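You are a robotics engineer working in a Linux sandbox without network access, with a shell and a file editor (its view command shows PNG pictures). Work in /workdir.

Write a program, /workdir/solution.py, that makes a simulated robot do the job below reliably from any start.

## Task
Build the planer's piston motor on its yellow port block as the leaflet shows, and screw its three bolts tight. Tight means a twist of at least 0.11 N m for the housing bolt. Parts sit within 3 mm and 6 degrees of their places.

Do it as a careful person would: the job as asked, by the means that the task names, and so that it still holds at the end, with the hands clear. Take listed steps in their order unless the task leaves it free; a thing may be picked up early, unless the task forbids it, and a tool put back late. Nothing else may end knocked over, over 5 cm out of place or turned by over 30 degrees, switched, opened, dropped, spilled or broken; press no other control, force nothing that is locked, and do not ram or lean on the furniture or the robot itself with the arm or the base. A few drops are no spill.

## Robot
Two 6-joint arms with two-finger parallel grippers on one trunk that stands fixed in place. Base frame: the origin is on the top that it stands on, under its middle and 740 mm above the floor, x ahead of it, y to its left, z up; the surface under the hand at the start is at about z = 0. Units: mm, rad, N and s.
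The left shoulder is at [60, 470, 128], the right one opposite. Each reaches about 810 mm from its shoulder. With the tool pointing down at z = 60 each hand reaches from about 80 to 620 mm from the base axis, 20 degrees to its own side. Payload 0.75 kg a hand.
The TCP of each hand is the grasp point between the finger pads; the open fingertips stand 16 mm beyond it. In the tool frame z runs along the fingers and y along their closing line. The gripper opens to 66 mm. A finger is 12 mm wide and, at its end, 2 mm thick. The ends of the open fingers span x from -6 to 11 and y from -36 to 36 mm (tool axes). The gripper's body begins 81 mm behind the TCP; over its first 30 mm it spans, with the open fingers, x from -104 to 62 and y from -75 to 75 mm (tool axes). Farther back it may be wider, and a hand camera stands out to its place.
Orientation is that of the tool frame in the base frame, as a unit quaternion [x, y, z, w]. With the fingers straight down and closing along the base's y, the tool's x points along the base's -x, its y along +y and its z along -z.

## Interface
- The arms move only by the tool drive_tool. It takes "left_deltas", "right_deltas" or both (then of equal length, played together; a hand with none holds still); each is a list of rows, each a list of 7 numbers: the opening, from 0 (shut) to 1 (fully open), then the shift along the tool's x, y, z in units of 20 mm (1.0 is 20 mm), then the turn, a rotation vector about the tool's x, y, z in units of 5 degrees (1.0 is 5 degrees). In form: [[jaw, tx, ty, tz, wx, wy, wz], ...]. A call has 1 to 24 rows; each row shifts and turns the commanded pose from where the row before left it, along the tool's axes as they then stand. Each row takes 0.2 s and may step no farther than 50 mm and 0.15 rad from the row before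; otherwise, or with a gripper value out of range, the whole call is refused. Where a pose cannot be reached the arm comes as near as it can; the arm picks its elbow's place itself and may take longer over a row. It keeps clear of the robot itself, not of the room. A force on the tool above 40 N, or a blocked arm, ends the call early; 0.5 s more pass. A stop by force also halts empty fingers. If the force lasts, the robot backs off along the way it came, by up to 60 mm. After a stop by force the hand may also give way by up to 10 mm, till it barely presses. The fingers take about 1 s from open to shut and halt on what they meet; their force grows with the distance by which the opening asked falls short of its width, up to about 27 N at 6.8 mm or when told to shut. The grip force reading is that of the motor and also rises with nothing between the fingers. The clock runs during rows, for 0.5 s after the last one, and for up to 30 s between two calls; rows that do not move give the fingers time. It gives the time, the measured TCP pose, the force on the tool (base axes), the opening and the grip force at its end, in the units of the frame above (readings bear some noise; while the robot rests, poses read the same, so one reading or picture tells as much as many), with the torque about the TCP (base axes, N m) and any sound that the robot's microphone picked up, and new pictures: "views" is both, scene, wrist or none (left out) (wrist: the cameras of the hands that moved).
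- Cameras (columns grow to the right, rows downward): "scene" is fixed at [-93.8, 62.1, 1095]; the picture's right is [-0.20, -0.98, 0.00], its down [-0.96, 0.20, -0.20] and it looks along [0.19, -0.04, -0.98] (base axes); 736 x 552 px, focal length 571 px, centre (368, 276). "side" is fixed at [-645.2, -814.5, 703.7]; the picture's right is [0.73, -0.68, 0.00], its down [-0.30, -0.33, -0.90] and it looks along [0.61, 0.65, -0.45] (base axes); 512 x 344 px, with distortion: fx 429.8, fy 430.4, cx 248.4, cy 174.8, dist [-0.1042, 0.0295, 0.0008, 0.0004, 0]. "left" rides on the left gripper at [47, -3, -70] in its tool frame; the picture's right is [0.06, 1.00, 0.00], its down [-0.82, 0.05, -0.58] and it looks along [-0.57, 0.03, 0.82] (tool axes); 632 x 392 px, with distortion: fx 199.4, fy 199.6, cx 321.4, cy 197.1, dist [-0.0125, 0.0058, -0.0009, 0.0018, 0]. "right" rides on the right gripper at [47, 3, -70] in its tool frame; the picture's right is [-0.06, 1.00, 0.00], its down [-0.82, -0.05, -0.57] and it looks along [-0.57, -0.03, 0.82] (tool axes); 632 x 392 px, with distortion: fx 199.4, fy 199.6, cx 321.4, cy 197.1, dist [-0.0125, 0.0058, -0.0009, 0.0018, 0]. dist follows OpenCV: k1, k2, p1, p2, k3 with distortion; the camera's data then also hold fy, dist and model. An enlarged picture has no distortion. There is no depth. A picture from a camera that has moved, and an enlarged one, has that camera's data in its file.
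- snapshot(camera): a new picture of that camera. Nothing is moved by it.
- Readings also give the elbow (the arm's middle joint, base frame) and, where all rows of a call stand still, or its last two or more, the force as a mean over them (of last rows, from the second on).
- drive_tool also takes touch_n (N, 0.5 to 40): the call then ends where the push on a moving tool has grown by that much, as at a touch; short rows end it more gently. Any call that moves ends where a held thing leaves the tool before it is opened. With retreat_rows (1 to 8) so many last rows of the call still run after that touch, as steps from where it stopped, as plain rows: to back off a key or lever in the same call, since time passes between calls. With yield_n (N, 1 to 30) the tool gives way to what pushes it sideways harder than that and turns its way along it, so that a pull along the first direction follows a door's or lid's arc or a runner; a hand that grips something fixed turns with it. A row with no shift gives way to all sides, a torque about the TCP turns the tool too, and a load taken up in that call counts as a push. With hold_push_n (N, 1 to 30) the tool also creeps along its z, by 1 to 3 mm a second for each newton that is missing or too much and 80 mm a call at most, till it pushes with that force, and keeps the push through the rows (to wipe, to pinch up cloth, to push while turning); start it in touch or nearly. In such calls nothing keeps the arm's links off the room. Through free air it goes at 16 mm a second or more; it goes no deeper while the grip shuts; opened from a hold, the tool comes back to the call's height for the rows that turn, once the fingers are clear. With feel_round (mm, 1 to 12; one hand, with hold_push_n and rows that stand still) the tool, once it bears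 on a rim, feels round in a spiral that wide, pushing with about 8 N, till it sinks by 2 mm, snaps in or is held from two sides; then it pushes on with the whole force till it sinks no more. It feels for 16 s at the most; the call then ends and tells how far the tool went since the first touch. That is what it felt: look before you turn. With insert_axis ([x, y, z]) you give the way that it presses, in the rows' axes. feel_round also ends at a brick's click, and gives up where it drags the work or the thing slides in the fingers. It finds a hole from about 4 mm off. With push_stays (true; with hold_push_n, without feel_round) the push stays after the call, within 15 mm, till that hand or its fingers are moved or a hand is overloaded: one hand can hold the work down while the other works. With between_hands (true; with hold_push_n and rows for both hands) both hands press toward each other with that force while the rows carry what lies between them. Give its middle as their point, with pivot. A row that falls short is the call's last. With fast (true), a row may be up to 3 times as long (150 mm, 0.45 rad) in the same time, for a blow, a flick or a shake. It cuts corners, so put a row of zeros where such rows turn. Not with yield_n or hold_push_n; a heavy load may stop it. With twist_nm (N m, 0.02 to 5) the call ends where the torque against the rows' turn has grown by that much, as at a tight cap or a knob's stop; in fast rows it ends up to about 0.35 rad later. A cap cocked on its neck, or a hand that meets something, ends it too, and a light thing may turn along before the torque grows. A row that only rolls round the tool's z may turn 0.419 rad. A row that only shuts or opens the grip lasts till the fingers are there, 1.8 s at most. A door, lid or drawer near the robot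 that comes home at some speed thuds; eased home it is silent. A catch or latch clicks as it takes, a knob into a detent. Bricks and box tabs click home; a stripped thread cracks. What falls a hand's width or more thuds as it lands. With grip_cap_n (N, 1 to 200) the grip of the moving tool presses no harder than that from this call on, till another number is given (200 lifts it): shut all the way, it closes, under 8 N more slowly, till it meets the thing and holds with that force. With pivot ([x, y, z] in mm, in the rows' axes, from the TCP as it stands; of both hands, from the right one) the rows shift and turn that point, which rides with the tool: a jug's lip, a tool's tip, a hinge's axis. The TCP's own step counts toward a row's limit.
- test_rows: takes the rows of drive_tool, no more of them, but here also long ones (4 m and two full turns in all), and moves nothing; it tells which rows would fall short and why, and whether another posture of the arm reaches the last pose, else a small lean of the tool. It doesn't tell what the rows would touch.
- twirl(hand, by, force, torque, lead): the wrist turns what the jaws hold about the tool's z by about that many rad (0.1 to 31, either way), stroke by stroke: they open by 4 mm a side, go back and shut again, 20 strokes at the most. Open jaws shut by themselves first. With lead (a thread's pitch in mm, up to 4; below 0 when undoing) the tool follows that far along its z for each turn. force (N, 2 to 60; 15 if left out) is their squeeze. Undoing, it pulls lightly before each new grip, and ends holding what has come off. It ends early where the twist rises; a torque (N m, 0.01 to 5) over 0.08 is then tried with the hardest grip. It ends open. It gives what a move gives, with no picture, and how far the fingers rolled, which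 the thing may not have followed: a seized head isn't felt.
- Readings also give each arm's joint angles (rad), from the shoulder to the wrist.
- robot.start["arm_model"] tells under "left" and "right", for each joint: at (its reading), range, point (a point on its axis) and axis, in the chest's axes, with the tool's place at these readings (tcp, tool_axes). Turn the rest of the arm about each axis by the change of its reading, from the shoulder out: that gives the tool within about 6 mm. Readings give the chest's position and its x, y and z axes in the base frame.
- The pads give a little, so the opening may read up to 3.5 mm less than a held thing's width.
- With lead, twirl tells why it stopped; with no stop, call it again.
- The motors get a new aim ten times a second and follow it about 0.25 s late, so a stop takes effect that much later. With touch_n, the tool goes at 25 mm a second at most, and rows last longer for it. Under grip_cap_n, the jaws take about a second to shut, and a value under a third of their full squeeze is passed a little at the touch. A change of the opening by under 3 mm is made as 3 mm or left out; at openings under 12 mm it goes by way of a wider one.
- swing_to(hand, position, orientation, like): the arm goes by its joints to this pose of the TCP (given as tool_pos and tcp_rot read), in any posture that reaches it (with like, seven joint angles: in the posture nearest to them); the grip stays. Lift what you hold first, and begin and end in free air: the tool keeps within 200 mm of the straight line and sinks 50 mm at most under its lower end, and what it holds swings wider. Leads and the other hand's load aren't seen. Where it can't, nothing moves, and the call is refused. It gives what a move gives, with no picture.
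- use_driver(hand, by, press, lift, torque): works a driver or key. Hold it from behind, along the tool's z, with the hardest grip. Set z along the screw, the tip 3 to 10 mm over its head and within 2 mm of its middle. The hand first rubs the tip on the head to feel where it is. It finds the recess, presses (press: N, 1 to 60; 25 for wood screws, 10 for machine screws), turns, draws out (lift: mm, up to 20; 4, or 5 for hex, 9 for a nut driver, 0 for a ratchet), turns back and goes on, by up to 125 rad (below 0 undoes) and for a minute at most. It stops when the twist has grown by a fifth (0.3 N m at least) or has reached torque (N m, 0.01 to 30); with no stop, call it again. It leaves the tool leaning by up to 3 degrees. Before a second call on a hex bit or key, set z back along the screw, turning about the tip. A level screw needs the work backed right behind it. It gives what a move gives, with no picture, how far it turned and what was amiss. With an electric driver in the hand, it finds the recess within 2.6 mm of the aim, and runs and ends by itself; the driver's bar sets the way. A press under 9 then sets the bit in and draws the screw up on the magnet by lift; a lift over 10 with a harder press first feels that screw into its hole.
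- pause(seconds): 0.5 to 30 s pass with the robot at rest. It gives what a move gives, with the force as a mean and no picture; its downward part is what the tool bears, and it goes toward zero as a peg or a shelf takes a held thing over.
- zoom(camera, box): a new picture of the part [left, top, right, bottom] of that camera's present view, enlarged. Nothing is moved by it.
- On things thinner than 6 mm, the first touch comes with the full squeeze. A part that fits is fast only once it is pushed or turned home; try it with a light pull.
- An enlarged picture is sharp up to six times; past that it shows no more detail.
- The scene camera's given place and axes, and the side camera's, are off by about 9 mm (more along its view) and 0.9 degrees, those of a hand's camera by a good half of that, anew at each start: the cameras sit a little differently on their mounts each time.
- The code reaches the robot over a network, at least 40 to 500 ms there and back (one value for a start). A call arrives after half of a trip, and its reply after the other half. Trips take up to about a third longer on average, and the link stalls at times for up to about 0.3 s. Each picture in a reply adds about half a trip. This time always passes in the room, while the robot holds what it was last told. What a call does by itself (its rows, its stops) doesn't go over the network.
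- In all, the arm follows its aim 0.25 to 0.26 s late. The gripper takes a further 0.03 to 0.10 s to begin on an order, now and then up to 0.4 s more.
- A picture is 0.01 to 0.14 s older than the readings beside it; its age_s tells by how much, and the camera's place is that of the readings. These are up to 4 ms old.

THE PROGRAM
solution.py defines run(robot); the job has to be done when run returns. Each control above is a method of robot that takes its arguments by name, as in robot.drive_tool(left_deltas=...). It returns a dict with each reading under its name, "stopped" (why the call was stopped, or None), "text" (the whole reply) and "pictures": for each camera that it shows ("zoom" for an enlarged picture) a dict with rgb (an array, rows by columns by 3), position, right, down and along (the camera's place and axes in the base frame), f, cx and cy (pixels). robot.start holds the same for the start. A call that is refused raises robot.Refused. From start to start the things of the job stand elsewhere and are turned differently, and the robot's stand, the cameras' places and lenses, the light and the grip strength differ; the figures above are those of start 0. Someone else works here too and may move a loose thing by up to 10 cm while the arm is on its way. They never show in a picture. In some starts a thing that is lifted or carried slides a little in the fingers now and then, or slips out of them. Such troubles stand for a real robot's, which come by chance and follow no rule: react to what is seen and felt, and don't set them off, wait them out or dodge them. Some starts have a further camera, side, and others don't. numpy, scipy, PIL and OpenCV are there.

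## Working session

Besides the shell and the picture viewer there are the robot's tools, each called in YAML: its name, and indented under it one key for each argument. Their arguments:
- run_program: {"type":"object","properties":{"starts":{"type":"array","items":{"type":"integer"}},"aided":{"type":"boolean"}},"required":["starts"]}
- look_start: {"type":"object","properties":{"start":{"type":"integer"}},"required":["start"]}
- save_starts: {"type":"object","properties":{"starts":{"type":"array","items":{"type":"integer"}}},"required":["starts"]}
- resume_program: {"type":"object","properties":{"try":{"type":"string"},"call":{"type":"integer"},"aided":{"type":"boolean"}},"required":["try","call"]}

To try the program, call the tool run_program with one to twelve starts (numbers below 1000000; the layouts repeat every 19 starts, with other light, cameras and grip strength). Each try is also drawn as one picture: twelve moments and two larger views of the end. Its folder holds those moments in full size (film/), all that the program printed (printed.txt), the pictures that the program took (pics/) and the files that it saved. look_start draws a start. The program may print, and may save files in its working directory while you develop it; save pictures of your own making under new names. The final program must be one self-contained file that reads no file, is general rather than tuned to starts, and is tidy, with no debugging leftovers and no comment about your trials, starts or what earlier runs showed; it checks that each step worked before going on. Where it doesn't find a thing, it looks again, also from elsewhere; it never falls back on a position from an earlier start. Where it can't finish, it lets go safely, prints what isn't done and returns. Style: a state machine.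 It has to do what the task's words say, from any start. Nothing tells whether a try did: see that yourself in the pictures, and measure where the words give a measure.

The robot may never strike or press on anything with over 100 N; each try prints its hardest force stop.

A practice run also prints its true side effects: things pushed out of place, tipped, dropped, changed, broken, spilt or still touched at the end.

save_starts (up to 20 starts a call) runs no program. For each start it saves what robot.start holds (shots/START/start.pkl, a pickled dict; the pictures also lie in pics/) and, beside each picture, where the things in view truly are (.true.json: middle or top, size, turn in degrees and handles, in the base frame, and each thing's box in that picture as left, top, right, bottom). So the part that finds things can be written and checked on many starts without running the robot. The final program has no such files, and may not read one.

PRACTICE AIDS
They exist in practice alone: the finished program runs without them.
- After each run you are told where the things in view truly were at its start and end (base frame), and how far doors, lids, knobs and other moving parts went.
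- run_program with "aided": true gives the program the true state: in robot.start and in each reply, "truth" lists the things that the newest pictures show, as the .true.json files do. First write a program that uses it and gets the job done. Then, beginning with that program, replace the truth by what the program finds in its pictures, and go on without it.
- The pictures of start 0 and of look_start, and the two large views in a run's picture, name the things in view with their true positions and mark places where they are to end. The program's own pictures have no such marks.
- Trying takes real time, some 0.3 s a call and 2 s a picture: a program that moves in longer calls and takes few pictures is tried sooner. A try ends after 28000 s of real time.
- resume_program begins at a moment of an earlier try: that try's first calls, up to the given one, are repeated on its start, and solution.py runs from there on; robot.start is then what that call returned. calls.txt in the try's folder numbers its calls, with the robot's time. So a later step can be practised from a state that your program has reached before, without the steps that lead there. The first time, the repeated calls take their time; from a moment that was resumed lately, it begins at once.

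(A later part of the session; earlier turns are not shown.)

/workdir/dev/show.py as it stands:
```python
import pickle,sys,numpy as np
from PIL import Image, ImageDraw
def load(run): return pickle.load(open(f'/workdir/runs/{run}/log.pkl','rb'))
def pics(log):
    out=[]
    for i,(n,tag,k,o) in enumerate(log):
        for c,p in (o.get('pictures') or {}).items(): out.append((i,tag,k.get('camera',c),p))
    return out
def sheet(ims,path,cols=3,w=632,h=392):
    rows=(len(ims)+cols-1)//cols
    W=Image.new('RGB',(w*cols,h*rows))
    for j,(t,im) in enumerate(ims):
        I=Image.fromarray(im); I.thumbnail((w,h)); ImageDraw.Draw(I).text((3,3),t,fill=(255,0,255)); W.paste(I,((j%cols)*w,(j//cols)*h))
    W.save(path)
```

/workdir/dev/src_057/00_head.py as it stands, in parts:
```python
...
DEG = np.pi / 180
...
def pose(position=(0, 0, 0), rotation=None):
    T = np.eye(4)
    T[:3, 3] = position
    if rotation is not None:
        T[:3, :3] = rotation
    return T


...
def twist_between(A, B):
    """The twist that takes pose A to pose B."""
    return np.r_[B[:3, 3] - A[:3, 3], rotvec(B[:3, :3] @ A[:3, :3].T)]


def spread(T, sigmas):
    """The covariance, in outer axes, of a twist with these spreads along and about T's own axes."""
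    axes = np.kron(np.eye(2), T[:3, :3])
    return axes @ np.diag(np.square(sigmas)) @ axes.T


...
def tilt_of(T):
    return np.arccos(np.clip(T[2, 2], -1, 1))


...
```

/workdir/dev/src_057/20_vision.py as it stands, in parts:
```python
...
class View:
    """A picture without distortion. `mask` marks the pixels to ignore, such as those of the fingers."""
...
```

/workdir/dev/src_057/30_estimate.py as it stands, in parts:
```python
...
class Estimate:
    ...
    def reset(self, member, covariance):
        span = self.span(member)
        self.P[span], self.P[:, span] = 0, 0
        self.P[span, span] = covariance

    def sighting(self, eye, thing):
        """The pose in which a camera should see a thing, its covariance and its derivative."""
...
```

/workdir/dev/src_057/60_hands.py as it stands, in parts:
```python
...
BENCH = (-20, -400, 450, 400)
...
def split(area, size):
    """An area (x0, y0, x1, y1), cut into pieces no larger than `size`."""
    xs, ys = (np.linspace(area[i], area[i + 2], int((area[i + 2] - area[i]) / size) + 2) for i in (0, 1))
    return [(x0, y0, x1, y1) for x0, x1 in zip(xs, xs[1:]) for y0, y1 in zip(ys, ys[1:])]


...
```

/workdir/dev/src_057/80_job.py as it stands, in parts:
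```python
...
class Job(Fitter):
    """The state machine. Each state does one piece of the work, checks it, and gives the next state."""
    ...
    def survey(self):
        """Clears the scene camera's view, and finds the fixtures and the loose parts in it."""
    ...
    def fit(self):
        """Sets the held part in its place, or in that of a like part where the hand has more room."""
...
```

View /workdir/pics/c1.png

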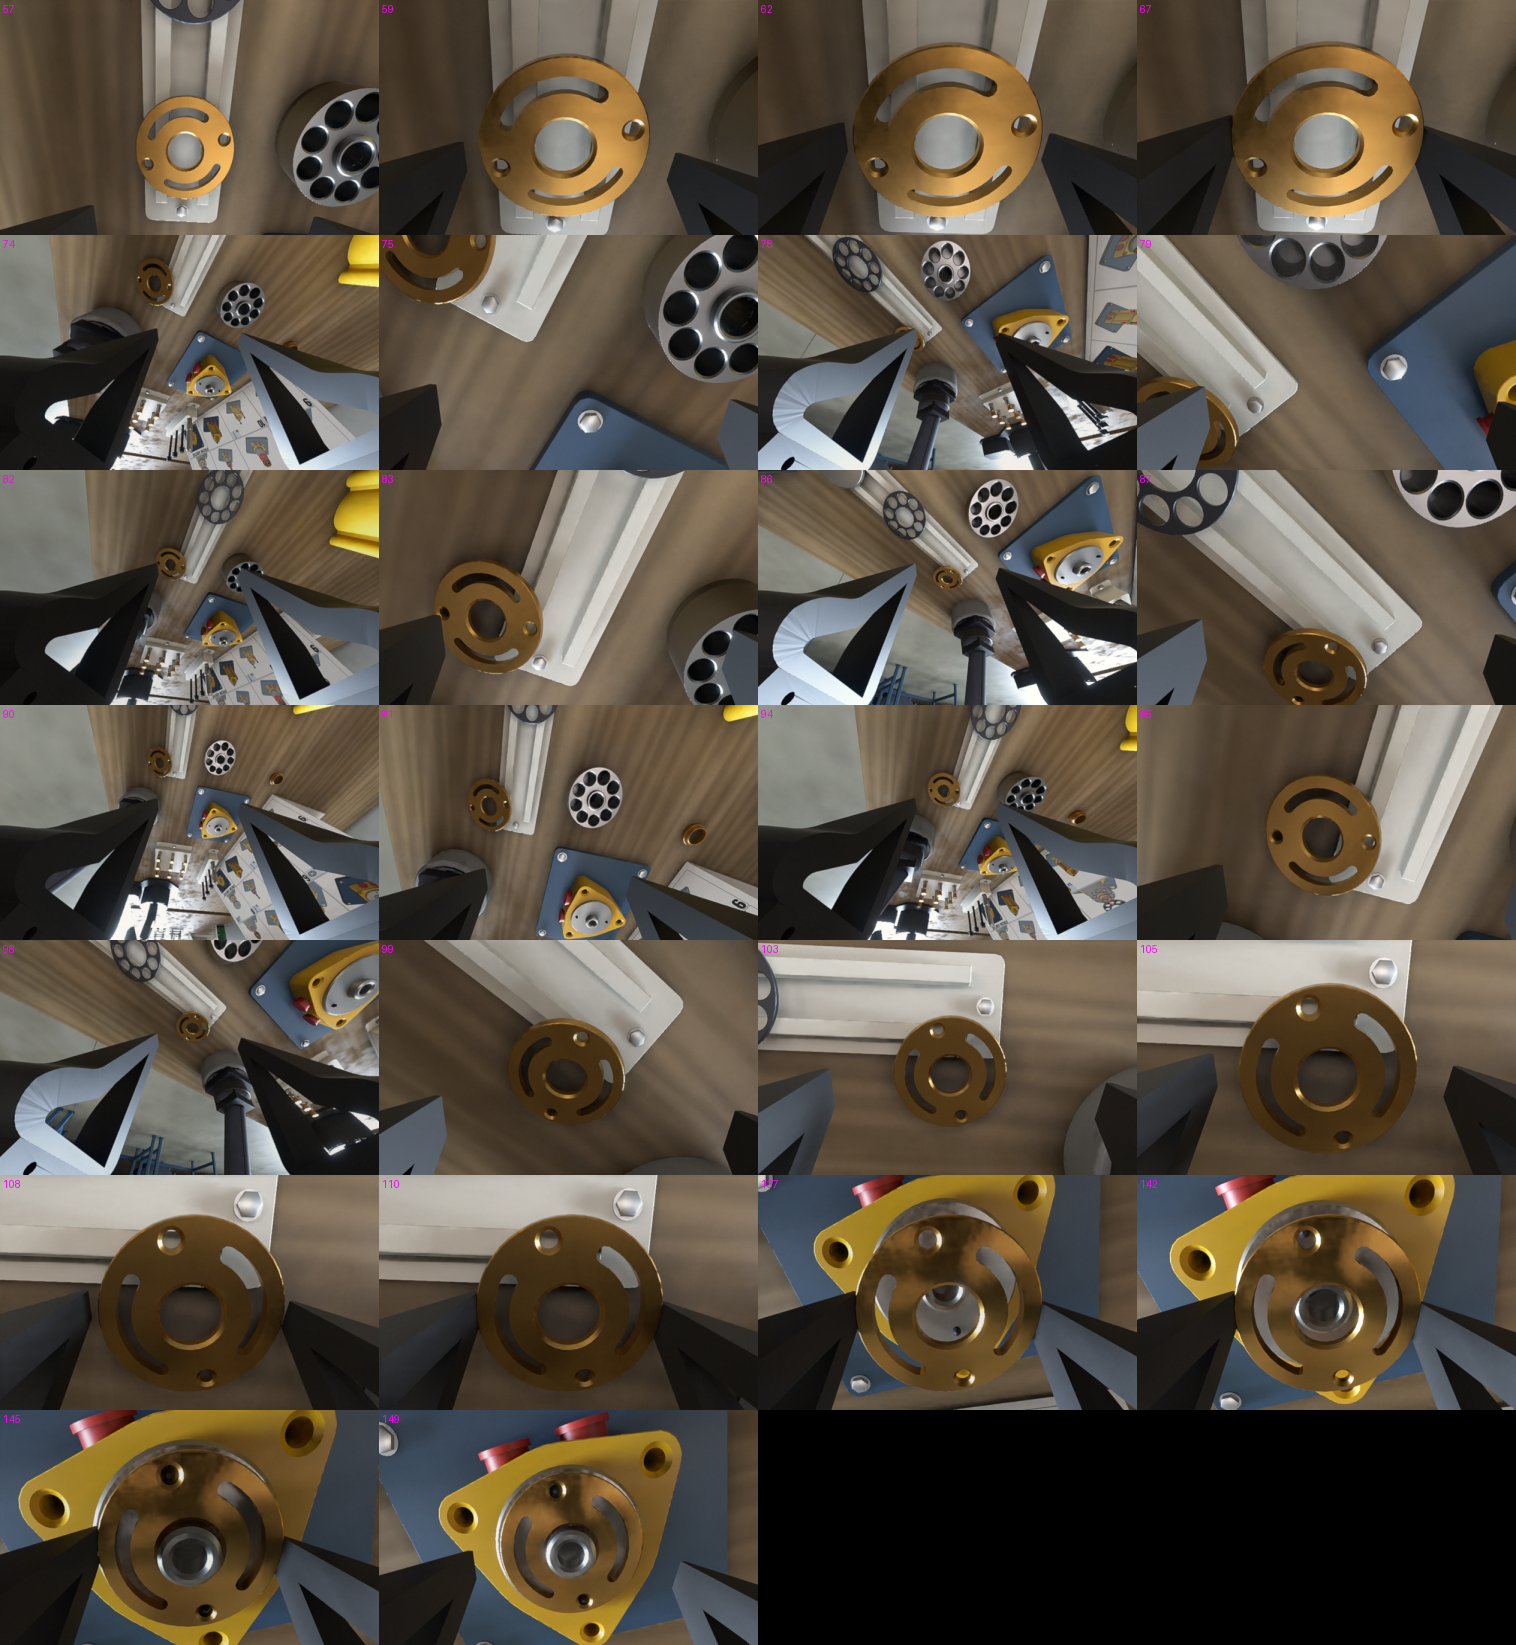

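```bash
cd /workdir; cat > solution.py <<'EOF'
def run(robot):
    print(robot.start["text"])
    print({k: v for k, v in robot.start.items() if k not in ("pictures", "text", "arm_model")})
EOF
cat dev/t_survey.py; cat build.sh; ls shots | tr '\n' ' '; cat src/50_sight.py
```

```text
from lib import *
cv2.setNumThreads(1)
class R:
    start=pickle.load(open('/workdir/shots/0/start.pkl','rb')); Refused=Exception
for name in sys.argv[1:]:
    r=Run(name); zs=[z for z in r.zooms() if r.by[z][3]['camera']=='scene']
    vs=[r.view(z) for z in zs]; job=Job(R); job.scene.pose=vs[0].given
    B=(0,-400,450,400) if name.startswith('026') else BENCH
    tl=iter(list(zip(vs,[B]+split(B,300)))); job.tile=lambda *a: next(tl); job.park=lambda a:0
    BENCH0=BENCH; out=[]
    c0=job.candidates
    def c(eye,tiles,shape,*a):
        f=c0(eye,tiles,shape,*a); out.append('%s %s'%(shape.name.split()[-1][:4],'/'.join('%.2f'%x.support for x,_ in f[:2]))); return f
    job.candidates=c
    t=time.time(); job.survey(); print(name,'%.0fs'%(time.time()-t),' | '.join(out))
    print('   ',' '.join('%s(%.0f,%.0f,%.0f)'%(t.shape.name.split()[0][:4],*t.pose[:2,3],yaw_of(t.pose)/DEG) for t in job.things))
#!/bin/bash
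# usage: build.sh final | build.sh [experiment.py ...]
cd /workdir
if [ "$1" = final ]; then cat src/*.py > solution.py; else cat src/*.py dev/harness.py "$@" > solution.py; fi
python3 -m py_compile solution.py && wc -l solution.py
0 1 10 11 12 13 14 15 16 17 18 2 3 4 5 6 7 8 9 

# ---------------------------------------------------------------------------------------- sight

SEEN = 0.25
LOW = 38.0
TRUNK = 30.0


class Sight:
    """Takes pictures and keeps the estimate of where the things and the hands are."""

    def __init__(self, robot):
        self.robot, self.estimate, self.things = robot, Estimate(), []
        self.scene = SceneCamera(robot, self.estimate)
        self.arms = [Arm(robot, side, self.estimate) for side in ("left", "right")]

    def picture(self, eye, points=None, most=3.5):
        """A new view, enlarged as far as still shows all the points."""
        size = np.array(eye.lens.mask.shape[::-1], float)
        half, middle = size / 2, size / 2
        if points is not None:
            pixels = np.clip(eye.lens.project(apply(inv(eye.as_camera()[0]), points)), 0, size)
            half = half * max((np.ptp(pixels, axis=0) / size).max(), 1 / most)
            middle = np.clip((pixels.min(axis=0) + pixels.max(axis=0)) / 2, half, size - half)
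        box = np.round(np.r_[middle - half, middle + half]).astype(int).tolist()
        view = View(self.robot.zoom(camera=eye.name, box=box)["pictures"]["zoom"])
        if eye is not self.scene:
            Fingers(eye.width).mask(view, eye.mount)
        return view

    def calibrate(self, arm):
        """Finds where the hand's camera sits, from the edges of the fingers. Tells whether it did."""
        view, fingers, nominal = self.picture(arm), Fingers(arm.width), inv(arm.mount)
        view.mask[:] = 0
        lever = carried(nominal[:3, 3])
        doubt = lever @ np.diag(np.square([4, 4, 5, 0.007, 0.007, 0.007])) @ lever.T
        fits = []
        for depth in np.arange(-12, 13, 3):
            T = pose((0, 0, depth)) @ nominal
            T[:3, 3] = shift_search(view, *visible_edges(view, fingers, T), 30) @ T[:3, 3]
            fits.append(fit_edges(view, fingers, T, nominal, doubt, (), 3))
        fit = max(fits, key=lambda fit: fit.support)
        if fit.support > 0.55:
            arm.mount = inv(fit.T)
        return fit.support > 0.55

    def expect(self, thing, T, shift, rise=0.3, lean=0.002, turn=0.03):
        """Notes that a thing rests near T, within about so many mm and rad."""
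        thing.place, thing.holder = T, None
        lever = carried(T[:3, :3] @ -thing.shape.middle * np.sin(tilt_of(T)))
        doubt = np.diag(np.square([shift, shift, rise, 0, 0, 0.1 * is_fallen(T)]))
        doubt += spread(T, [0, 0, 0, lean, lean, turn])
        self.estimate.reset(thing, lever @ doubt @ lever.T)
        if thing not in self.things:
            self.things.append(thing)

    def forget(self, *things):
        self.things = [thing for thing in self.things if thing not in things]

    def screens(self, eye, thing, but=()):
        """What may hide part of a thing from a camera, as `visible_edges` takes it."""
        back = inv(eye.as_camera()[0])

        def cone(thing):
            middle, size = apply(back, thing.middle), np.hypot(thing.shape.radius, thing.shape.height / 2)
            return middle / np.linalg.norm(middle), np.arcsin(min(1, size / np.linalg.norm(middle)))

        def overlaps(a, b):
            return np.arccos(np.clip(a[0] @ b[0], -1, 1)) < a[1] + b[1]
        frame = pose(rotation=back[:3, :3]) @ pose(-thing.pose[:3, 3])
        return [(other.shape, (back if other.holder else frame) @ other.pose, not other.holder)
                for other in self.things if other not in (thing, *but) and overlaps(cone(other), cone(thing))]

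    def match(self, eye, view, thing):
        T, doubt, _ = self.estimate.sighting(eye, thing)
        fit = locate(view, thing.shape, T, doubt, self.screens(eye, thing))
        if thing.shape in RODS and is_fallen(thing.pose):
            fit.merit += min(tint_merit(view, thing.shape, fit.T), 1.5 * fit.support)
        return fit

    def credit(self, view, thing, fit):
        """The merit of a fit as proof that the thing is there: less where little of it shows, none for another kind."""
        enough = 400 if thing.shape is BOLT and is_fallen(thing.pose) else 120
        merit = fit.merit * min(1, fit.count / enough)
        return merit if fit.merit > SEEN and self.is_kind(view, thing.shape, fit.T) else 0

    def follow_turn(self, eye, view, retainer):
        """Finds how far the retainer has turned. The pistons in it turn along and so, by them, does the barrel.

        A turn by about one hole is taken for a mix-up of the holes.
        """
        riders = [thing for thing in self.things if thing.shape in (BARREL, PISTON) and not thing.holder
                  and distance_across(thing.middle, retainer.middle) < 30]
        heads = [apply(inv(retainer.pose), thing.middle)[:2] for thing in riders if thing.shape is PISTON]
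        T, doubt, _ = self.estimate.sighting(eye, retainer)
        fit = locate(view, rotor(heads), T, doubt + spread(T, np.eye(6)[5] / 4), self.screens(eye, retainer, riders))
        turn = yaw_of(inv(T) @ fit.T)
        if abs(wrap(turn, RETAINER.period)) < 12 * DEG:
            turn = wrap(turn, RETAINER.period)
        if fit.merit > SEEN and abs(turn) > 2 * DEG:
            motion = retainer.pose @ upright(yaw=turn) @ inv(retainer.pose)
            for thing in [retainer] + (riders if heads else []):
                thing.place = motion @ thing.place
                self.estimate.loosen(thing, np.diag([0, 0, 0, 0, 0, 0.03 ** 2]))

    def observe(self, eye, view, thing):
        """Fits a thing in a view, and takes the fit into the estimate if it is good. Gives its merit."""
        if thing.shape is RETAINER:
            self.follow_turn(eye, view, thing)
        fit = self.match(eye, view, thing)
        if fit.merit > SEEN:
            self.estimate.update(eye, thing, fit)
        return fit.merit

    def look(self, arm, things, focus=(), margin=10.0):
        """One picture from a hand: checks its load and places the things. Gives the merits of their fits."""
        focus = list(focus) + ([arm.load] if arm.load else [])
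        view = self.picture(arm, np.vstack([thing.corners(margin) for thing in focus]))
        if arm.load:
            self.check_grip(arm, view)
        return [self.observe(arm, view, thing) for thing in things]

    def spot(self, arm, thing, margin, marks=(), least=SEEN):
        """Places a thing that has to be in view, with the help of the marks round it."""
        if self.look(arm, [*marks, thing], [thing], margin)[-1] <= least:
            raise Trouble("the %s is not where it should be" % thing.shape.name)

    def check_swing(self, arm, pivot):
        """Finds how far a part has swung in the fingers about a point in the tool frame."""
        shape, fits = arm.load.shape, []
        view = self.picture(arm, apply(arm.tool(), [(x, y, 15 + z) for x, z in ring(shape.height, 12) for y in (-20, 20)
                                                    if z > -1]))
        before = slant_of(arm.grip)
        for slant in np.sign(before) * np.arange(abs(before) + 8 * DEG, -50 * DEG, -8 * DEG):
            grip = pose(pivot, rot([0, before - slant, 0])) @ pose(-pivot) @ arm.grip
            axes = np.kron(np.eye(2), arm.mount[:3, :3].T) @ carried(grip[:3, 3] - pivot)
            doubt = axes @ np.diag(np.square([1.5, 0.5, 1.5, 0.008, 0.06, 0.06])) @ axes.T
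            fits.append(locate(view, shape, inv(arm.mount) @ grip, doubt))
        arm.grip = arm.mount @ max(fits, key=lambda fit: (fit.merit - 0.2) * fit.count).T

    def check_grip(self, arm, view):
        """Measures how the load sits in the fingers, where it may have slid."""
        T = inv(arm.mount) @ arm.grip
        axes = np.kron(np.eye(2), arm.mount[:3, :3].T) @ carried(arm.grip[:3, 3] - [0, 0, TIP - 4])
        screens = self.screens(arm, arm.load)
        fit, slid = (locate(view, arm.load.shape, T, axes @ np.diag(np.square(sigmas)) @ axes.T, screens)
                     for sigmas in ([1, 0.5, 1.5, 0.008, 0.02, 0.03], [3, 0.5, 4, 0.008, 0.08, 0.06]))
        if slid.support > fit.support + 0.06:
            fit = slid
        if fit.support < 0.15 or not arm.holds():
            raise Trouble("the %s is not seen in the fingers" % arm.load.shape.name)
        arm.grip = arm.mount @ fit.T

    def tile(self, eye, area, margin):
        """A view of an area (x0, y0, x1, y1), together with that area."""
        x0, y0, x1, y1 = np.add(area, [-margin, -margin, margin, margin])
        return self.picture(eye, [(x, y, z) for x in (x0, x1) for y in (y0, y1) for z in (0, 50)], 6), area

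    def find_in_scene(self, tiles, shape, floor):
        """Searches the scene camera's views, each in its own area, for an upright shape. Gives (fit, first guess)."""
        camera, found = self.scene.pose, [(Fit(None), None)]
        places = [(score, T, view) for view, area in tiles
                  for score, T in plan_search(view, camera, shape, [floor], [0], area, 8)
                  if not self.occupied(T, shape)]
        for _, T, view in sorted(places, key=lambda place: -place[0])[:4]:
            seen = inv(camera) @ T
            ray, doubt = seen[:3, 3] / np.linalg.norm(seen[:3, 3]), spread(seen, [2, 2, 2, 0.015, 0.015, 0.03])
            doubt[:3, :3] += 10 ** 2 * np.outer(ray, ray)
            fit = locate(view, shape, seen, doubt)
            if fit.support > 0.3 and self.is_kind(view, shape, fit.T):
                found.append((fit, T))
        return max(found, key=lambda entry: entry[0].support)

    def blotted(self, arm, view, but=None):
        """The view with all masked that the known things account for: their edges, and their tall solids whole."""
        back, rest = inv(arm.as_camera()[0]), copy.copy(view)
        rest.mask = view.mask.copy()
        for thing in set(self.things) - {but}:
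            T = back @ thing.pose
            points = visible_edges(view, thing.shape, T)[0]
            for pixel, depth in zip(view.project(points).astype(int).tolist(), points[:, 2]):
                cv2.circle(rest.mask, pixel, int(1.5 + 1.2 * view.f / depth), 1, -1)
            for solid in thing.shape.solids:
                skin = apply(T, solid.skin())
                if thing.pose[2, 3] + solid.top > LOW and skin[:, 2].min() > 30:
                    cv2.fillConvexPoly(rest.mask, cv2.convexHull(view.project(skin).astype(np.int32)), 1)
        return rest

    def rests(self, shape, T, eye):
        """The poses, along the line of sight to T, at which a shape rests on the bench or on a low thing."""
        ray, found = eye - apply(T, shape.middle), {}
        for floor in sorted({top for _, top in self.obstacles(T[None, :3, 3]) if top < LOW} | {0}, reverse=True):
            T = pose(ray / ray[2] * (floor - shape.bottom(T))) @ T
            tops = [top for gaps, top in self.obstacles(apply(T, [shape.middle])) if gaps[0] < 0]
            if floor in tops + [0] and floor < min(found, default=np.inf) - 6:
                found[floor] = T
        return list(found.values())

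    def suppose(self, thing, T):
        """Expects a thing near a rough guess. A fallen one lies flat where the ground under it is even."""
        shape, under = thing.shape, self.obstacles(apply(T, thing.shape.skin), thing)
        ground = np.max([np.where(gaps < 0, top, 0) for gaps, top in under] + [np.zeros(len(shape.skin))], axis=0)
        if is_fallen(T) and np.ptp(ground) < 2:
            T = pose(apply(T, shape.middle), tilted(azimuth_of(T), TILTS[shape][-1] * DEG)) @ pose(-shape.middle)
            self.expect(thing, raised(T, ground[0] - shape.bottom(T)), 3.5, 0.6, 0.02, 0.5)
        else:
            self.expect(thing, T, 3.5, 2 if is_fallen(T) else 4, 0.1, 0.5)

    def trial(self, arm, view, thing, guess):
        """Fits a thing near a guess. Gives (merit, pose), with no merit where the thing cannot be."""
        self.suppose(thing, guess)
        fit = self.match(arm, view, thing)
        self.forget(thing)
        T = arm.as_camera()[0] @ fit.T
        stands_free = not is_fallen(T) and all(gaps[0] > 0 for gaps, _ in self.obstacles(T[None, :3, 3]))
        topples = thing.shape is BOLT and stands_free
        impossible = topples or thing.shape.bottom(T) < -8 or self.occupied(T, thing.shape)
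        return 0 if impossible else self.credit(view, thing, fit), T

    def occupied(self, T, shape):
        """Whether a known thing, or the robot's trunk, is where this one would be."""
        middle, size = apply(T, [shape.middle]), 4 if shape is BOLT else min(shape.radius, 30)
        trunk = [np.hypot(*middle[0, :2]) - TRUNK], np.inf
        return any(gaps[0] < 0.3 * size and middle[0, 2] - min(size, shape.height / 2) + 3.5 < top
                   for gaps, top in [trunk, *self.obstacles(middle)])

    def obstacles(self, points, but=None):
        return [entry for thing in self.things if thing is not but for entry in thing.clearances(points)]

    def is_kind(self, view, shape, T):
        """Whether the view shows that shape at T, and not another part with the same round outline."""
        if shape not in DISCS:
            return True
        supports = {}
        for rival, face in DISCS.items():
            place = T @ upright(z=DISCS[shape] - face)
            supports[rival] = locate(view, rival, place, spread(place, [0.7, 0.7, 3, 0.01, 0.01, 2])).support
        return shape is next(rival for rival in DISCS if supports[rival] > 0.85 * max(supports.values()))
```

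resume_program:
  try: "057_start69"
  call: 114

```text
start 69: the program ran to its end; ended at 226 s after 0 calls; force stops 0; side effects: motor valve is still touched; picture: runs/058_start69/film.png
truly, at the start (base frame, mm): valve plate middle [75.0, 145.0, 16.0], turned -70.0 degrees; cylinder barrel middle [162.0, 155.0, 24.0], turned -85.0 degrees; ball guide middle [320.0, 139.0, 7.0], turned -119.0 degrees; piston retainer middle [75.0, 235.0, 15.0], turned -90.0 degrees; motor piston middle [59.0, -169.0, 29.0], turned -90.0 degrees; motor piston middle [59.0, -215.0, 29.0], turned -90.0 degrees; motor piston middle [59.0, -261.0, 29.0], turned -90.0 degrees; motor piston middle [105.0, -169.0, 29.0], turned -90.0 degrees; motor piston middle [105.0, -215.0, 29.0], turned -90.0 degrees; motor piston middle [105.0, -261.0, 29.0], turned -90.0 degrees; motor piston middle [151.0, -169.0, 29.0], turned -90.0 degrees; motor piston middle [151.0, -215.0, 29.0], turned -90.0 degrees; motor piston middle [151.0, -261.0, 29.0], turned -90.0 degrees; drive shaft middle [250.0, -166.0, 58.0], turned -90.0 degrees; thrust plate middle [75.0, 325.0, 16.0], turned -90.0 degrees; motor housing middle [283.0, 315.0, 49.0], turned -48.0 degrees
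truly, at the end (base frame, mm): valve plate middle [68.0, 99.0, 137.0], turned -44.0 degrees; cylinder barrel middle [162.0, 155.0, 24.0], turned -85.0 degrees; ball guide middle [320.0, 139.0, 7.0], turned -119.0 degrees; piston retainer middle [75.0, 235.0, 15.0], turned -90.0 degrees; motor piston middle [59.0, -169.0, 29.0], turned -90.0 degrees; motor piston middle [59.0, -215.0, 29.0], turned -90.0 degrees; motor piston middle [59.0, -261.0, 29.0], turned -90.0 degrees; motor piston middle [105.0, -169.0, 29.0], turned -90.0 degrees; motor piston middle [105.0, -215.0, 29.0], turned -90.0 degrees; motor piston middle [105.0, -261.0, 29.0], turned -90.0 degrees; motor piston middle [151.0, -169.0, 29.0], turned -90.0 degrees; motor piston middle [151.0, -215.0, 29.0], turned -90.0 degrees; motor piston middle [151.0, -261.0, 29.0], turned -90.0 degrees; drive shaft middle [250.0, -166.0, 58.0], turned -90.0 degrees; thrust plate middle [75.0, 325.0, 16.0], turned -90.0 degrees; motor housing middle [283.0, 315.0, 49.0], turned -48.0 degrees
time: 226.3
left_tool_pos: [47.0, 91.6, 148.4]
left_tcp_rot: [0.963, 0.242, 0.117, 0.021]
left_force: [0.4, 3.5, -1.5]
left_ft_torque: [-0.09, 0.02, -0.05]
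left_grip_width: 58.2
left_grasp_force: 31.9
left_joint angles: [1.728, 0.126, 0.0, 1.702, -0.237, 1.375, -0.869]
left_elbow: [45.0, 375.0, 418.0]
left hand out of reach, approached as far as the arm can: row 2 (row 2: the arm would meet the robot's body; short by 6.0 mm and 0.0 rad)
right_tool_pos: [358.3, -470.1, 236.7]
right_tcp_rot: [0.0, 1.0, -0.01, 0.011]
right_force: [-0.3, -0.1, -0.9]
right_ft_torque: [-0.04, 0.01, 0.0]
right_grip_width: 66.1
right_grasp_force: 0.0
right_joint angles: [0.012, -0.216, 0.0, 1.778, -0.019, 1.557, 0.012]
right_elbow: [53.8, -470.0, 434.1]
left joints allow a turn about the tool's z of: [2.094, 0.0]
chest position: [0.0, 0.0, 128.1]
chest axes: [[1.0, 0.0, 0.0], [0.0, 1.0, 0.0], [0.0, 0.0, 1.0]]
{'stopped': None, 'time': 226.3, 'left_tool_pos': [47.0, 91.6, 148.4], 'left_tcp_rot': [0.963, 0.242, 0.117, 0.021], 'left_force': [0.4, 3.5, -1.5], 'left_ft_torque': [-0.09, 0.02, -0.05], 'left_grip_width': 58.2, 'left_grasp_force': 31.9, 'left_joint angles': [1.728, 0.126, 0.0, 1.702, -0.237, 1.375, -0.869], 'left_elbow': [45.0, 375.0, 418.0], 'left hand out of reach, approached as far as the arm can': "row 2 (row 2: the arm would meet the robot's body; short by 6.0 mm and 0.0 rad)", 'right_tool_pos': [358.3, -470.1, 236.7], 'right_tcp_rot': [0.0, 1.0, -0.01, 0.011], 'right_force': [-0.3, -0.1, -0.9], 'right_ft_torque': [-0.04, 0.01, 0.0], 'right_grip_width': 66.1, 'right_grasp_force': 0.0, 'right_joint angles': [0.012, -0.216, 0.0, 1.778, -0.019, 1.557, 0.012], 'right_elbow': [53.8, -470.0, 434.1], "left joints allow a turn about the tool's z of": [2.094, 0.0], 'chest position': [0.0, 0.0, 128.1], 'chest axes': [[1.0, 0.0, 0.0], [0.0, 1.0, 0.0], [0.0, 0.0, 1.0]]}
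```

```bash
cd /workdir; cp dev/solution_057.py solution.py
```

```text
(no output)
```

```bash
cd /workdir; cat dev/lib.py | head -70; ls runs/057_start69/pics | head -24; cat runs/057_start69/pics/$(ls runs/057_start69/pics | grep zoom.json | head -1); sed -n 1,60p src/20_vision.py; cat dev/ed.py; cat dev/harness.py | head -60
```

```text
import glob,sys,pickle,json,os,time
sys.path.insert(0,'/workdir/dev')
for _f in sorted(glob.glob('/workdir/src/*.py')): exec(compile(open(_f).read(),_f,'exec'))
from show import load,pics,sheet
from PIL import Image
np.set_printoptions(linewidth=200,suppress=True,precision=2)
SH={v.name:v for v in list(globals().values()) if isinstance(v,Shape)}
class Run:
    def __init__(s,name):
        s.dir=glob.glob('/workdir/runs/'+name)[0]; s.log,s.fits=pickle.load(open(s.dir+'/log.pkl','rb')); s.by={e[0]:e for e in s.log}
        z=s.zooms(); f=sorted(glob.glob(s.dir+'/pics/*_zoom.png'),key=lambda n:int(os.path.basename(n).split('_')[0])); s.files=dict(zip(z,f[-len(z):]))
    def zooms(s): return [e[0] for e in s.log if e[1]=='zoom']
    def view(s,call):
        p=dict(s.by[call][4]['cam']); p['rgb']=np.array(Image.open(s.files[call]).convert('RGB')); v=View(p); v.call=call
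        for f in s.fits:
            if f['call']==call: v.mask=cv2.imdecode(f['mask'],0); break
        return v
    def draw(s,call,k=1.5,prior=False,crop=None):
        v=s.view(call); im=cv2.resize(v.rgb,None,fx=k,fy=k,interpolation=cv2.INTER_CUBIC); t=str(call)
        for f in s.fits:
            if f['call']==call and f['shape'] in SH:
                oth=[(SH[o[0]],o[1],(o[2:] or (True,))[0]) for o in f['others'] if o[0] in SH]
                if prior: overlay(v,SH[f['shape']],f['prior'],oth,k,(255,0,0),im)
                overlay(v,SH[f['shape']],f['T'],oth,k,(0,255,0),im); t+=' %s %.2f'%(f['shape'].split()[-1],f['support'])
        return t,im
def overlay(view,shape,T,others=(),k=2,color=(0,255,0),im=None):
    if im is None: im=cv2.resize(view.rgb,None,fx=k,fy=k,interpolation=cv2.INTER_CUBIC)
    p,t=visible_edges(view,shape,T,others)
    for u,v in np.round((view.project(p)+.5)*k-.5).astype(int): im[v,u]=color
    return im
def crop_to(im,view,shape,T,k=2,pad=20):
    p,t=visible_edges(view,shape,T); q=(view.project(p)+.5)*k
    a=np.maximum(q.min(0)-pad,0).astype(int); b=(q.max(0)+pad).astype(int)
    return im[a[1]:b[1],a[0]:b[0]]
def rectify(v,T,w,z0,z1,k=8,gain=1.0):
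    """view resampled on the plane through the part's axis that faces the camera, with a mm grid"""
    eye=inv(T)[:3,3]; d=eye[:2]/np.hypot(*eye[:2]); side=np.array([-d[1],d[0],0])
    xs=np.arange(-w,w,1/k); zs=np.arange(z1,z0,-1/k); P=xs[None,:,None]*side+zs[:,None,None]*UP
    im=v.sample(v.rgb,v.project(apply(T,P))); im=(255*(im/255.)**(1/gain)).astype('u1')
    for z in range(int(z0)+1,int(z1)):
        y=int((z1-z)*k); im[y,:(16 if z%5==0 else 6)]=(255,0,0); im[y,-(16 if z%5==0 else 6):]=(255,0,0)
        if z%5==0:
            im[y,::4]=(255,0,0); cv2.putText(im,str(z),(17,y+4),0,.4,(255,0,255))
    for x in range(-int(w)+1,int(w)):
        u=int((x+w)*k); im[::(4 if x%5==0 else 10**9),u]=(0,255,0)
        for z in range(int(z0)//10*10+10,int(z1),10): y=int((z1-z)*k); im[max(y-3,0):y+3,u]=(0,255,0)
    return im,np.hypot(*eye[:2]),eye[2]
def samples(runs,shape,least=0.2,cam=None,minf=0):
    out=[]
    for name in runs:
        r=Run(name)
        for f in r.fits:
            c=r.by[f['call']][3]['camera']
            if f['shape']==shape and f['support']>least and c!='scene' and r.by[f['call']][4]['cam']['f']>minf:
                out.append([r.view(f['call']),f['T'].copy(),[(SH[o[0]],o[1],(o[2:] or (True,))[0]) for o in f['others'] if o[0] in SH],name[:3]+name[9:]+':%d'%f['call'],f['prior']])
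    return out
def bundle(make,p0,S,sigmas=(4,3,2,2,1.4,1.4,1,1,.8,.8),sp=1.5,pose_sd=(10,10,10,.05,.05,.05),use_prior=False):
    names=list(p0); th=np.array([p0[k] for k in names],float); t0=th.copy(); n=len(th)
    for sigma in sigmas:
        sh=make(**dict(zip(names,th))); alt=[make(**dict(zip(names,th+1e-4*np.eye(n)[i]))) for i in range(n)]
        N=n+6*len(S); A=np.zeros((N,N)); b=np.zeros(N); A[:n,:n]=np.eye(n)/sp**2; b[:n]=(t0-th)/sp**2; sup=[]
        for k,s in enumerate(S):
            v,T,oth=s[:3]; eye=inv(T)[:3,3]; P,Tn=sh.contours(eye); pts=apply(T,P); keep=np.flatnonzero((pts[:,2]>10)&v.shows(v.project(pts)))
            for (sc,pl),sl in [(o,-1.0) for o in oth]+[((sh,T),0.12)]:
                bk=inv(pl); keep=keep[~sc.hides(apply(bk,pts[keep]),bk[:3,3],sl)]
            pts=pts[keep]; an,no=v.normals(pts,Tn[keep]@T[:3,:3].T); off,st=v.crossings(an,no,int(2.5*sigma+2))
            vo=st*np.exp(-.5*(off/sigma)**2); tot=vo.sum(1); pull=(vo*off).sum(1)/(tot+1e-9); w=tot/(tot+.25)/(6*sigma**2); sup.append(vo.max(1).mean())
            J=pixel_jacobian(v,pts,no,T[:3,3]); D=np.zeros((len(keep),n))
            for i,a in enumerate(alt):
                Q=list(a.contours(eye))[0]
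000_left.json
000_left.png
000_right.json
000_right.png
000_scene.json
000_scene.png
000_side.json
000_side.png
006_zoom.json
006_zoom.png
007_zoom.json
007_zoom.png
008_zoom.json
008_zoom.png
009_zoom.json
009_zoom.png
010_zoom.json
010_zoom.png
011_zoom.json
011_zoom.png
012_zoom.json
012_zoom.png
020_zoom.json
020_zoom.png
{"position": [-135.9, 315.3, 1095.4], "right": [-0.73, -0.6834, 0.0], "down": [-0.6076, 0.649, -0.4578], "along": [0.3129, -0.3342, -0.8891], "f": 716.0, "cx": 409.9, "cy": 196.2, "age_s": 0.068}# --------------------------------------------------------------------------------------- vision

class View:
    """A picture without distortion. `mask` marks the pixels to ignore, such as those of the fingers."""

    def __init__(self, picture):
        self.rgb = picture["rgb"]
        self.f = picture["f"]
        self.centre = np.array([picture["cx"], picture["cy"]]) - 0.5
        axes = np.array([picture["right"], picture["down"], picture["along"]], float).T
        self.given = pose(picture["position"], Rotation.from_matrix(axes).as_matrix())
        self.image = cv2.GaussianBlur(32 * np.sqrt(self.rgb.astype(np.float32) + 16), (0, 0), 0.8)
        self.lightness = 2 * np.log(np.median(self.image[::8, ::8, 1]))
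        self.mask = np.zeros(self.rgb.shape[:2], np.uint8)

    def project(self, points):
        """Pixels of points given in the camera's frame."""
        return self.f * points[..., :2] / np.maximum(points[..., 2:], 1.0) + self.centre

    def shows(self, pixels, border=3):
        height, width = self.mask.shape
        u, v = np.round(pixels).astype(int).T
        inside = (u >= border) & (u < width - border) & (v >= border) & (v < height - border)
        inside[inside] = self.mask[v[inside], u[inside]] == 0
        return inside

    def sample(self, image, pixels):
        u, v = (np.ascontiguousarray(pixels[..., i], np.float32) for i in (0, 1))
        return cv2.remap(image, u, v, cv2.INTER_LINEAR, borderMode=cv2.BORDER_REPLICATE)

    def tints(self, pixels):
        """How much warmer than wood the colour is, and how black: both cold and darker than most of the picture."""
        red, green, blue = np.moveaxis(2 * np.log(self.sample(self.image, pixels)), -1, 0)
        warmth, darkness = red - blue - 0.35, np.clip((self.lightness - green) / 0.7, 0, 1)
        return np.dstack([np.clip(warmth, -0.3, 0.55), darkness * np.clip((-0.1 - warmth) / 0.3, 0, 1)])

    def normals(self, points, tangents):
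        """Pixels of edge points, and the edges' normals in the picture."""
        pixels = self.project(points)
        step = self.project(points + 0.01 * tangents) - pixels
        step /= np.linalg.norm(step, axis=1, keepdims=True) + 1e-12
        return pixels, np.c_[step[:, 1], -step[:, 0]]

    def crossings(self, pixels, normals, reach):
        """Offsets and strengths (0 to 1) of the picture's edges that cross the given normals."""
        offsets = np.arange(-reach - 2, reach + 3, dtype=float)
        along = np.c_[-normals[:, 1], normals[:, 0]]
        line = pixels[:, None] + offsets[:, None] * normals[:, None]
        left, middle, right = (self.sample(self.image, line + k * along[:, None]) for k in (-1.2, 0, 1.2))
        smooth = (left + middle + right) / 3
        slope = np.linalg.norm(smooth[:, 2:] - smooth[:, :-2], axis=2) / 2
        askew = np.linalg.norm(right - left, axis=2)[:, 2:-2] / 2.4
        before, here, after = slope[:, :-2], slope[:, 1:-1], slope[:, 2:]
        peak = (here > before) & (here >= after)
        shift = np.where(peak, 0.5 * (before - after) / np.minimum(before - 2 * here + after, -1e-6), 0)
        clear = np.maximum(here - 1.5 * askew, 0)
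        return offsets[2:-2] + shift, np.where(peak, clear ** 2 / (clear ** 2 + 12.0 ** 2), 0)


def visible_edges(view, shape, T, others=()):
def sub(path,a,b):
    s=open(path).read(); assert s.count(a)==1,(path,a,s.count(a)); open(path,'w').write(s.replace(a,b))
def between(path,a,b,new):
    s=open(path).read(); i=s.index(a); j=s.index(b,i); open(path,'w').write(s[:i]+new+s[j:])
HD,SHP,P,V,FI,ES,A,S,H,F,J=['/workdir/src/%s.py'%n for n in '00_head 10_shapes 15_parts 20_vision 25_fingers 30_estimate 40_arm 50_sight 60_hands 70_fitting 80_job'.split()]


# ======================= DEV HARNESS
import pickle, time, os, sys, io, traceback
np.set_printoptions(linewidth=200, suppress=True, precision=2)
CAP=[4800]; LOG=[]; FITS=[]; CALL=[0]; T0=time.time()
_note=open('notes.txt','a',buffering=1)
def note(*a): print('[%d]'%CALL[0],*a,file=_note)
TR={}
def log_truth(tr):
    for t in (tr['things'] if isinstance(tr,dict) else tr):
        k=t.get('name'); v=[t.get(a) for a in('centre','yaw','tilt')]
        key=(k,str(v))
        if key not in TR: TR[key]=1; note('     truth',k,v)
class Rec:
    def __init__(s, robot): s.r=robot; s.start=robot.start; s.Refused=robot.Refused; s.tag=''; s.last=robot.start
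    def __getattr__(s,n):
        f=getattr(s.r,n)
        def g(**k):
            CALL[0]+=1
            if n=='test_rows': return f(**k)
            if time.time()-T0>CAP[0]: raise TimeoutError('dev cap')
            o=f(**k)
            for c,p in (o.get('pictures') or {}).items(): p['call']=CALL[0]
            r={a:b for a,b in o.items() if a not in('pictures',)}
            if n=='zoom': r['cam']={a:b for a,b in o['pictures']['zoom'].items() if a!='rgb'}
            else:
                s.last=o
                if n in('drive_tool','swing_to') and not o.get('stopped'): r.pop('text',None)
            if o.get('stopped'): note(n,'STOPPED',o.get('stopped'))
            if o.get('truth'): log_truth(o['truth'])
            for a in o:
                if 'sound' in a or 'heard' in a: note('SOUND',a,o[a])
            LOG.append((CALL[0],n,s.tag,k,r))
            return o
        return g
_vi=View.__init__
def _view_init(self,p): _vi(self,p); self.call=p.get('call',0)
View.__init__=_view_init
_locate=locate
def locate(view,shape,prior,doubt,others=(),**k):
    t=time.process_time(); f=_locate(view,shape,prior,doubt,others,**k); d=twist_between(prior,f.T)
    R=prior[:3,:3]
    FITS.append(dict(call=view.call,shape=shape.name,prior=prior,doubt=doubt,others=[(s.name,T,t) for s,T,t in others],T=f.T,support=f.support,merit=f.merit,mask=cv2.imencode('.png',view.mask)[1]))
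    note('   fit %-16s f%4d sup %.2f mer %.2f d'%(shape.name,view.f,f.support,f.merit),d[:3]@R,np.degrees(d[3:]@R),'chi %.1f cpu %.2f'%(np.sqrt(d@np.linalg.solve(doubt,d)),time.process_time()-t))
    return f
class _P(pickle.Pickler):
    def persistent_id(s,o):
        if isinstance(o,Rec): return ('robot',0)
        if isinstance(o,Shape): return ('shape',o.name)
        if isinstance(o,type) and globals().get(o.__name__) is o: return ('class',o.__name__)
        if isinstance(o,np.ndarray) and o.ndim==3 and o.size>100000: return ('none',0)
def checkpoint(obj,name):
    with open('state_%04d_%s.pkl'%(CALL[0],name),'wb') as f: _P(f).dump(obj)
    if name.startswith('check'): dump()
def restore(path,robot):
    class U(pickle.Unpickler):
        def persistent_load(s,i):
            if i[0]=='robot': return robot
            if i[0]=='none': return None
```

```bash
cd /workdir/dev; cat > t_survey2.py <<'EOF'
from lib import *
import multiprocessing as mp
cv2.setNumThreads(1)
class R:
    start=pickle.load(open('/workdir/shots/0/start.pkl','rb')); Refused=Exception
def V(f):
    p=json.load(open(f[:-4]+'.json')); p['rgb']=np.array(Image.open(f).convert('RGB')); return View(p)
def one(s):
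    d='/workdir/runs/057_start%d'%s
    fs=sorted(glob.glob(d+'/pics/*_zoom.png'),key=lambda n:int(os.path.basename(n).split('_')[0]))[:7]
    vs=[V(f) for f in fs]; job=Job(R); job.scene.pose=vs[0].given
    job.estimate.reset(job.scene, spread(job.scene.pose, [7, 7, 14, 0.012, 0.012, 0.012]))
    tl=iter(list(zip(vs,[BENCH]+split(BENCH,300)))); job.tile=lambda *a: next(tl); job.park=lambda a:0
    chis=[]; u=job.estimate.update
    def up(eye,thing,fit):
        T,doubt,H=job.estimate.sighting(eye,thing); st=twist_between(T,fit.T); chis.append(np.sqrt(st@np.linalg.solve(doubt,st))); u(eye,thing,fit)
    job.estimate.update=up
    job.survey()
    return '%d '%s+' '.join('%s(%.0f,%.0f,%.0f t%.0f chi%.1f)'%(t.shape.name.split()[-1][:4],*t.pose[:3,3],tilt_of(t.pose)/DEG,c) for t,c in zip(job.things,chis))
with mp.Pool(min(12,os.cpu_count())) as p:
    for l in p.map(one,[int(a) for a in sys.argv[1:]]): print(l)
EOF
nproc; time OMP_NUM_THREADS=1 OPENBLAS_NUM_THREADS=1 python3 t_survey2.py 68 69 70 73 74 79; sed -n 60,140p harness.py
```

```text
2
68 bloc(217,-6,-0 t0 chi0.9) tray(109,-219,0 t0 chi0.9) stan(254,-241,0 t0 chi3.0) hous(185,321,-0 t0 chi2.2) barr(190,138,0 t0 chi1.7) plat(84,142,13 t0 chi1.3) reta(85,232,13 t0 chi0.4) plat(86,322,13 t0 chi1.8) guid(193,210,-21 t1 chi5.9)
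69 bloc(218,8,-0 t0 chi2.2) tray(113,-205,0 t0 chi2.5) stan(257,-226,0 t0 chi3.8) hous(285,317,-0 t0 chi1.8) barr(171,163,0 t0 chi1.0) plat(84,154,13 t0 chi2.0) reta(83,244,13 t0 chi0.5) plat(84,334,13 t0 chi1.9) guid(336,145,-19 t0 chi5.2)
70 bloc(206,1,0 t0 chi1.3) tray(103,-215,0 t0 chi2.4) stan(248,-234,0 t0 chi2.4) hous(281,322,-0 t0 chi1.7) barr(195,168,0 t0 chi1.3) plat(70,146,13 t0 chi1.9) reta(69,236,13 t0 chi1.0) plat(68,326,13 t0 chi1.8) guid(354,135,-20 t0 chi5.6)
73 bloc(218,-5,0 t0 chi0.6) tray(113,-220,0 t0 chi2.3) stan(258,-240,0 t0 chi3.8) hous(251,312,-0 t0 chi1.7) barr(180,171,0 t0 chi1.4) plat(82,141,13 t0 chi2.1) reta(81,231,13 t0 chi0.7) plat(81,321,13 t0 chi2.2) guid(313,175,-0 t0 chi3.8)
74 bloc(212,6,0 t0 chi0.6) tray(109,-210,0 t0 chi2.0) stan(254,-229,0 t0 chi3.9) hous(275,315,0 t0 chi1.1) barr(170,171,0 t0 chi0.9) plat(76,150,13 t0 chi2.2) reta(75,254,13 t0 chi0.3) plat(74,331,13 t0 chi2.2) guid(317,126,-0 t0 chi3.5)
79 bloc(220,-17,0 t0 chi1.7) tray(113,-231,0 t0 chi0.7) stan(257,-253,0 t0 chi3.6) hous(294,257,-0 t0 chi2.4) barr(185,129,0 t0 chi1.6) plat(86,129,13 t0 chi1.2) reta(86,219,13 t0 chi1.2) plat(87,309,13 t0 chi2.1) guid(329,143,-21 t0 chi4.7)
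            if i[0]=='none': return None
            if i[0]=='class': return globals()[i[1]]
            return [v for v in globals().values() if isinstance(v,Shape) and v.name==i[1]][0]
    CALL[0]=int(os.path.basename(path).split('_')[1])
    return U(open(path,'rb')).load()
def dump():
    pickle.dump((LOG,FITS),open('log.pkl','wb'))
def run(robot):
    cv2.setNumThreads(1)
    rob=Rec(robot)
    try: dev_main(rob)
    except Exception: traceback.print_exc(limit=-4,file=sys.stdout); note(traceback.format_exc())
    finally: dump(); print('calls',CALL[0],'wall %.0f cpu %.0f'%(time.time()-T0,time.process_time()))
_follow=Arm.follow
def follow(self,path,free=True):
    q0=self.joints; _follow(self,path,free); J=self.chain.forward(self.joints)[1]; e=self.joints-path[-1]
    note('  mv',self.name[0],'n',len(path),'dq',np.round(1000*(path[-1]-q0)).astype(int),'mm',np.round(J[:3]@e,1),'tcp',np.round(self.tool()[:3,3],1),'' if free else 'contact')
Arm.follow=follow
START=int(os.getcwd().split('start')[-1].split('_')[0])
def _state(name):
    f=getattr(Job,name)
    def g(self):
        left=self.steps+self.untightened; st=left[0] if left else None
        note('STATE',name,st and st.part.shape.name,len(self.steps),'t=%.0f'%self.robot.last['time'])
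        try: r=f(self)
        except Exception as e:
            note('TROUBLE',name,st and st.part.shape.name,len(self.steps),repr(e)[:200]); self.next='recover'; checkpoint(self,'trouble%d'%len(self.steps)); dump(); raise
        finally:
            if name=='check':
                e=twist_between(st.place(),st.part.pose); note('PLACED',st.part.shape.name,e[:3],e[3:]/DEG)
        if name=='fetch': note('GRASPED',st.part.shape.name,self.arm.width,self.arm.grip[:3,3],rotvec(self.arm.grip[:3,:3]@DOWN)/DEG)
        if name in('survey','measure'):
            for t in self.things: note('   at',t.shape.name,t.pose[:3,3],'%.1f'%(yaw_of(t.pose)/DEG))
        if name in('check','measure','tighten','fetch'): self.next=r.__name__; checkpoint(self,'%s%d'%(name,len(self.steps)))
        return r
    g.__name__=name; setattr(Job,name,g)
for _n in 'survey measure fetch shift hang fit check start_thread tighten recover find give_up release finish'.split(): _state(_n)
_height=Fitter.height
def _h(self,step,level):
    h=_height(self,step,level); c=sys._getframe(1).f_code.co_name
    if c in('enter','insert','sink','tighten') and (CALL[0],id(level))!=getattr(self,'_l',0): note(' h',c,'z%.0f'%level.position()[2],step.part.pose[:3,3]-level.position(),'F',self.robot.last[self.arm.name+'_force']); self._l=(CALL[0],id(level))
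    return h
Fitter.height=_h
_cg=Sight.check_grip
def _cg2(self,arm,view):
    g=arm.grip; _cg(self,arm,view); d=twist_between(g,arm.grip)
    if np.abs(d[:3]).max()>1.5 or np.abs(d[3:]).max()>0.03: note('SLID',arm.load.shape.name,d[:3],d[3:]/DEG)
Sight.check_grip=_cg2
_roll=Arm.roll
def _roll2(self,a,p,**k):
    r=_roll(self,a,p,**k); note(' roll %.2f'%a,'q %.2f'%self.joints[5],'twist',self.twist,'w',self.width,'STOP' if r else ''); return r
Arm.roll=_roll2
_confirm=Hands.confirm
MERITS=[]
_match=Sight.match
def _match2(self,eye,view,thing):
    f=_match(self,eye,view,thing); MERITS.append((thing,f.merit*min(1,f.count/120))); return f
Sight.match=_match2
def _confirm2(self,thing,guess,*a):
    MERITS.clear(); r=_confirm(self,thing,guess,*a); note('CONFIRM',thing.shape.name,r,np.array([m for t,m in MERITS if t is thing]),apply(guess,thing.shape.middle),'%.0f'%(tilt_of(guess)/DEG),'->',thing.middle,'%.0f'%(tilt_of(thing.pose)/DEG)); return r
Hands.confirm=_confirm2
_comb=Hands.comb
def _comb2(self,thing,area,floors,turn):
    r=_comb(self,thing,area,floors,turn); note('COMB',np.round(area),turn,[np.round(apply(T,thing.shape.middle)).tolist() for T in r]); return r
Hands.comb=_comb2
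_cs=Sight.check_swing
def _cs2(self,arm,pivot):
    _cs(self,arm,pivot); p=arm.load; note('SWUNG',p.shape.name,'tilt %.0f slant %.0f'%(tilt_of(p.pose)/DEG,slant_of(arm.grip)/DEG),p.middle,'w',arm.width,'pivot',apply(inv(arm.grip),pivot))
Sight.check_swing=_cs2
_bh=Hands.best_hold
def _bh2(self,arm,thing,headings):
    c=CALL[0]; h,cost=_bh(self,arm,thing,headings); note('HOLD',thing.shape.name,'%.0f/%.0f/%.1f'%(h.station,h.width,h.past),'cost %.0f crowd %.0f'%(cost,self.crowding(h.tool(),h.opening,thing)),'head %.0f lean %.0f'%(h.heading/DEG,h.lean/DEG),h.tool()[:3,3],'tests',CALL[0]-c); return h,cost
Hands.best_hold=_bh2
_ft=Sight.follow_turn
def _ft2(self,eye,view,retainer):
    y=yaw_of(retainer.pose); _ft(self,eye,view,retainer); d=wrap(yaw_of(retainer.pose)-y)/DEG
    if abs(d)>0.1: note('TURNED %.1f'%d,'to %.1f'%(yaw_of(retainer.pose)/DEG))
Sight.follow_turn=_ft2
def resume(rob,run,name):
    import glob
    job=restore(sorted(glob.glob('/workdir/runs/%s/state_*_%s.pkl'%(run,name)))[0],rob); return job
real	3m45.716s
user	7m14.341s
sys	0m1.540s
```

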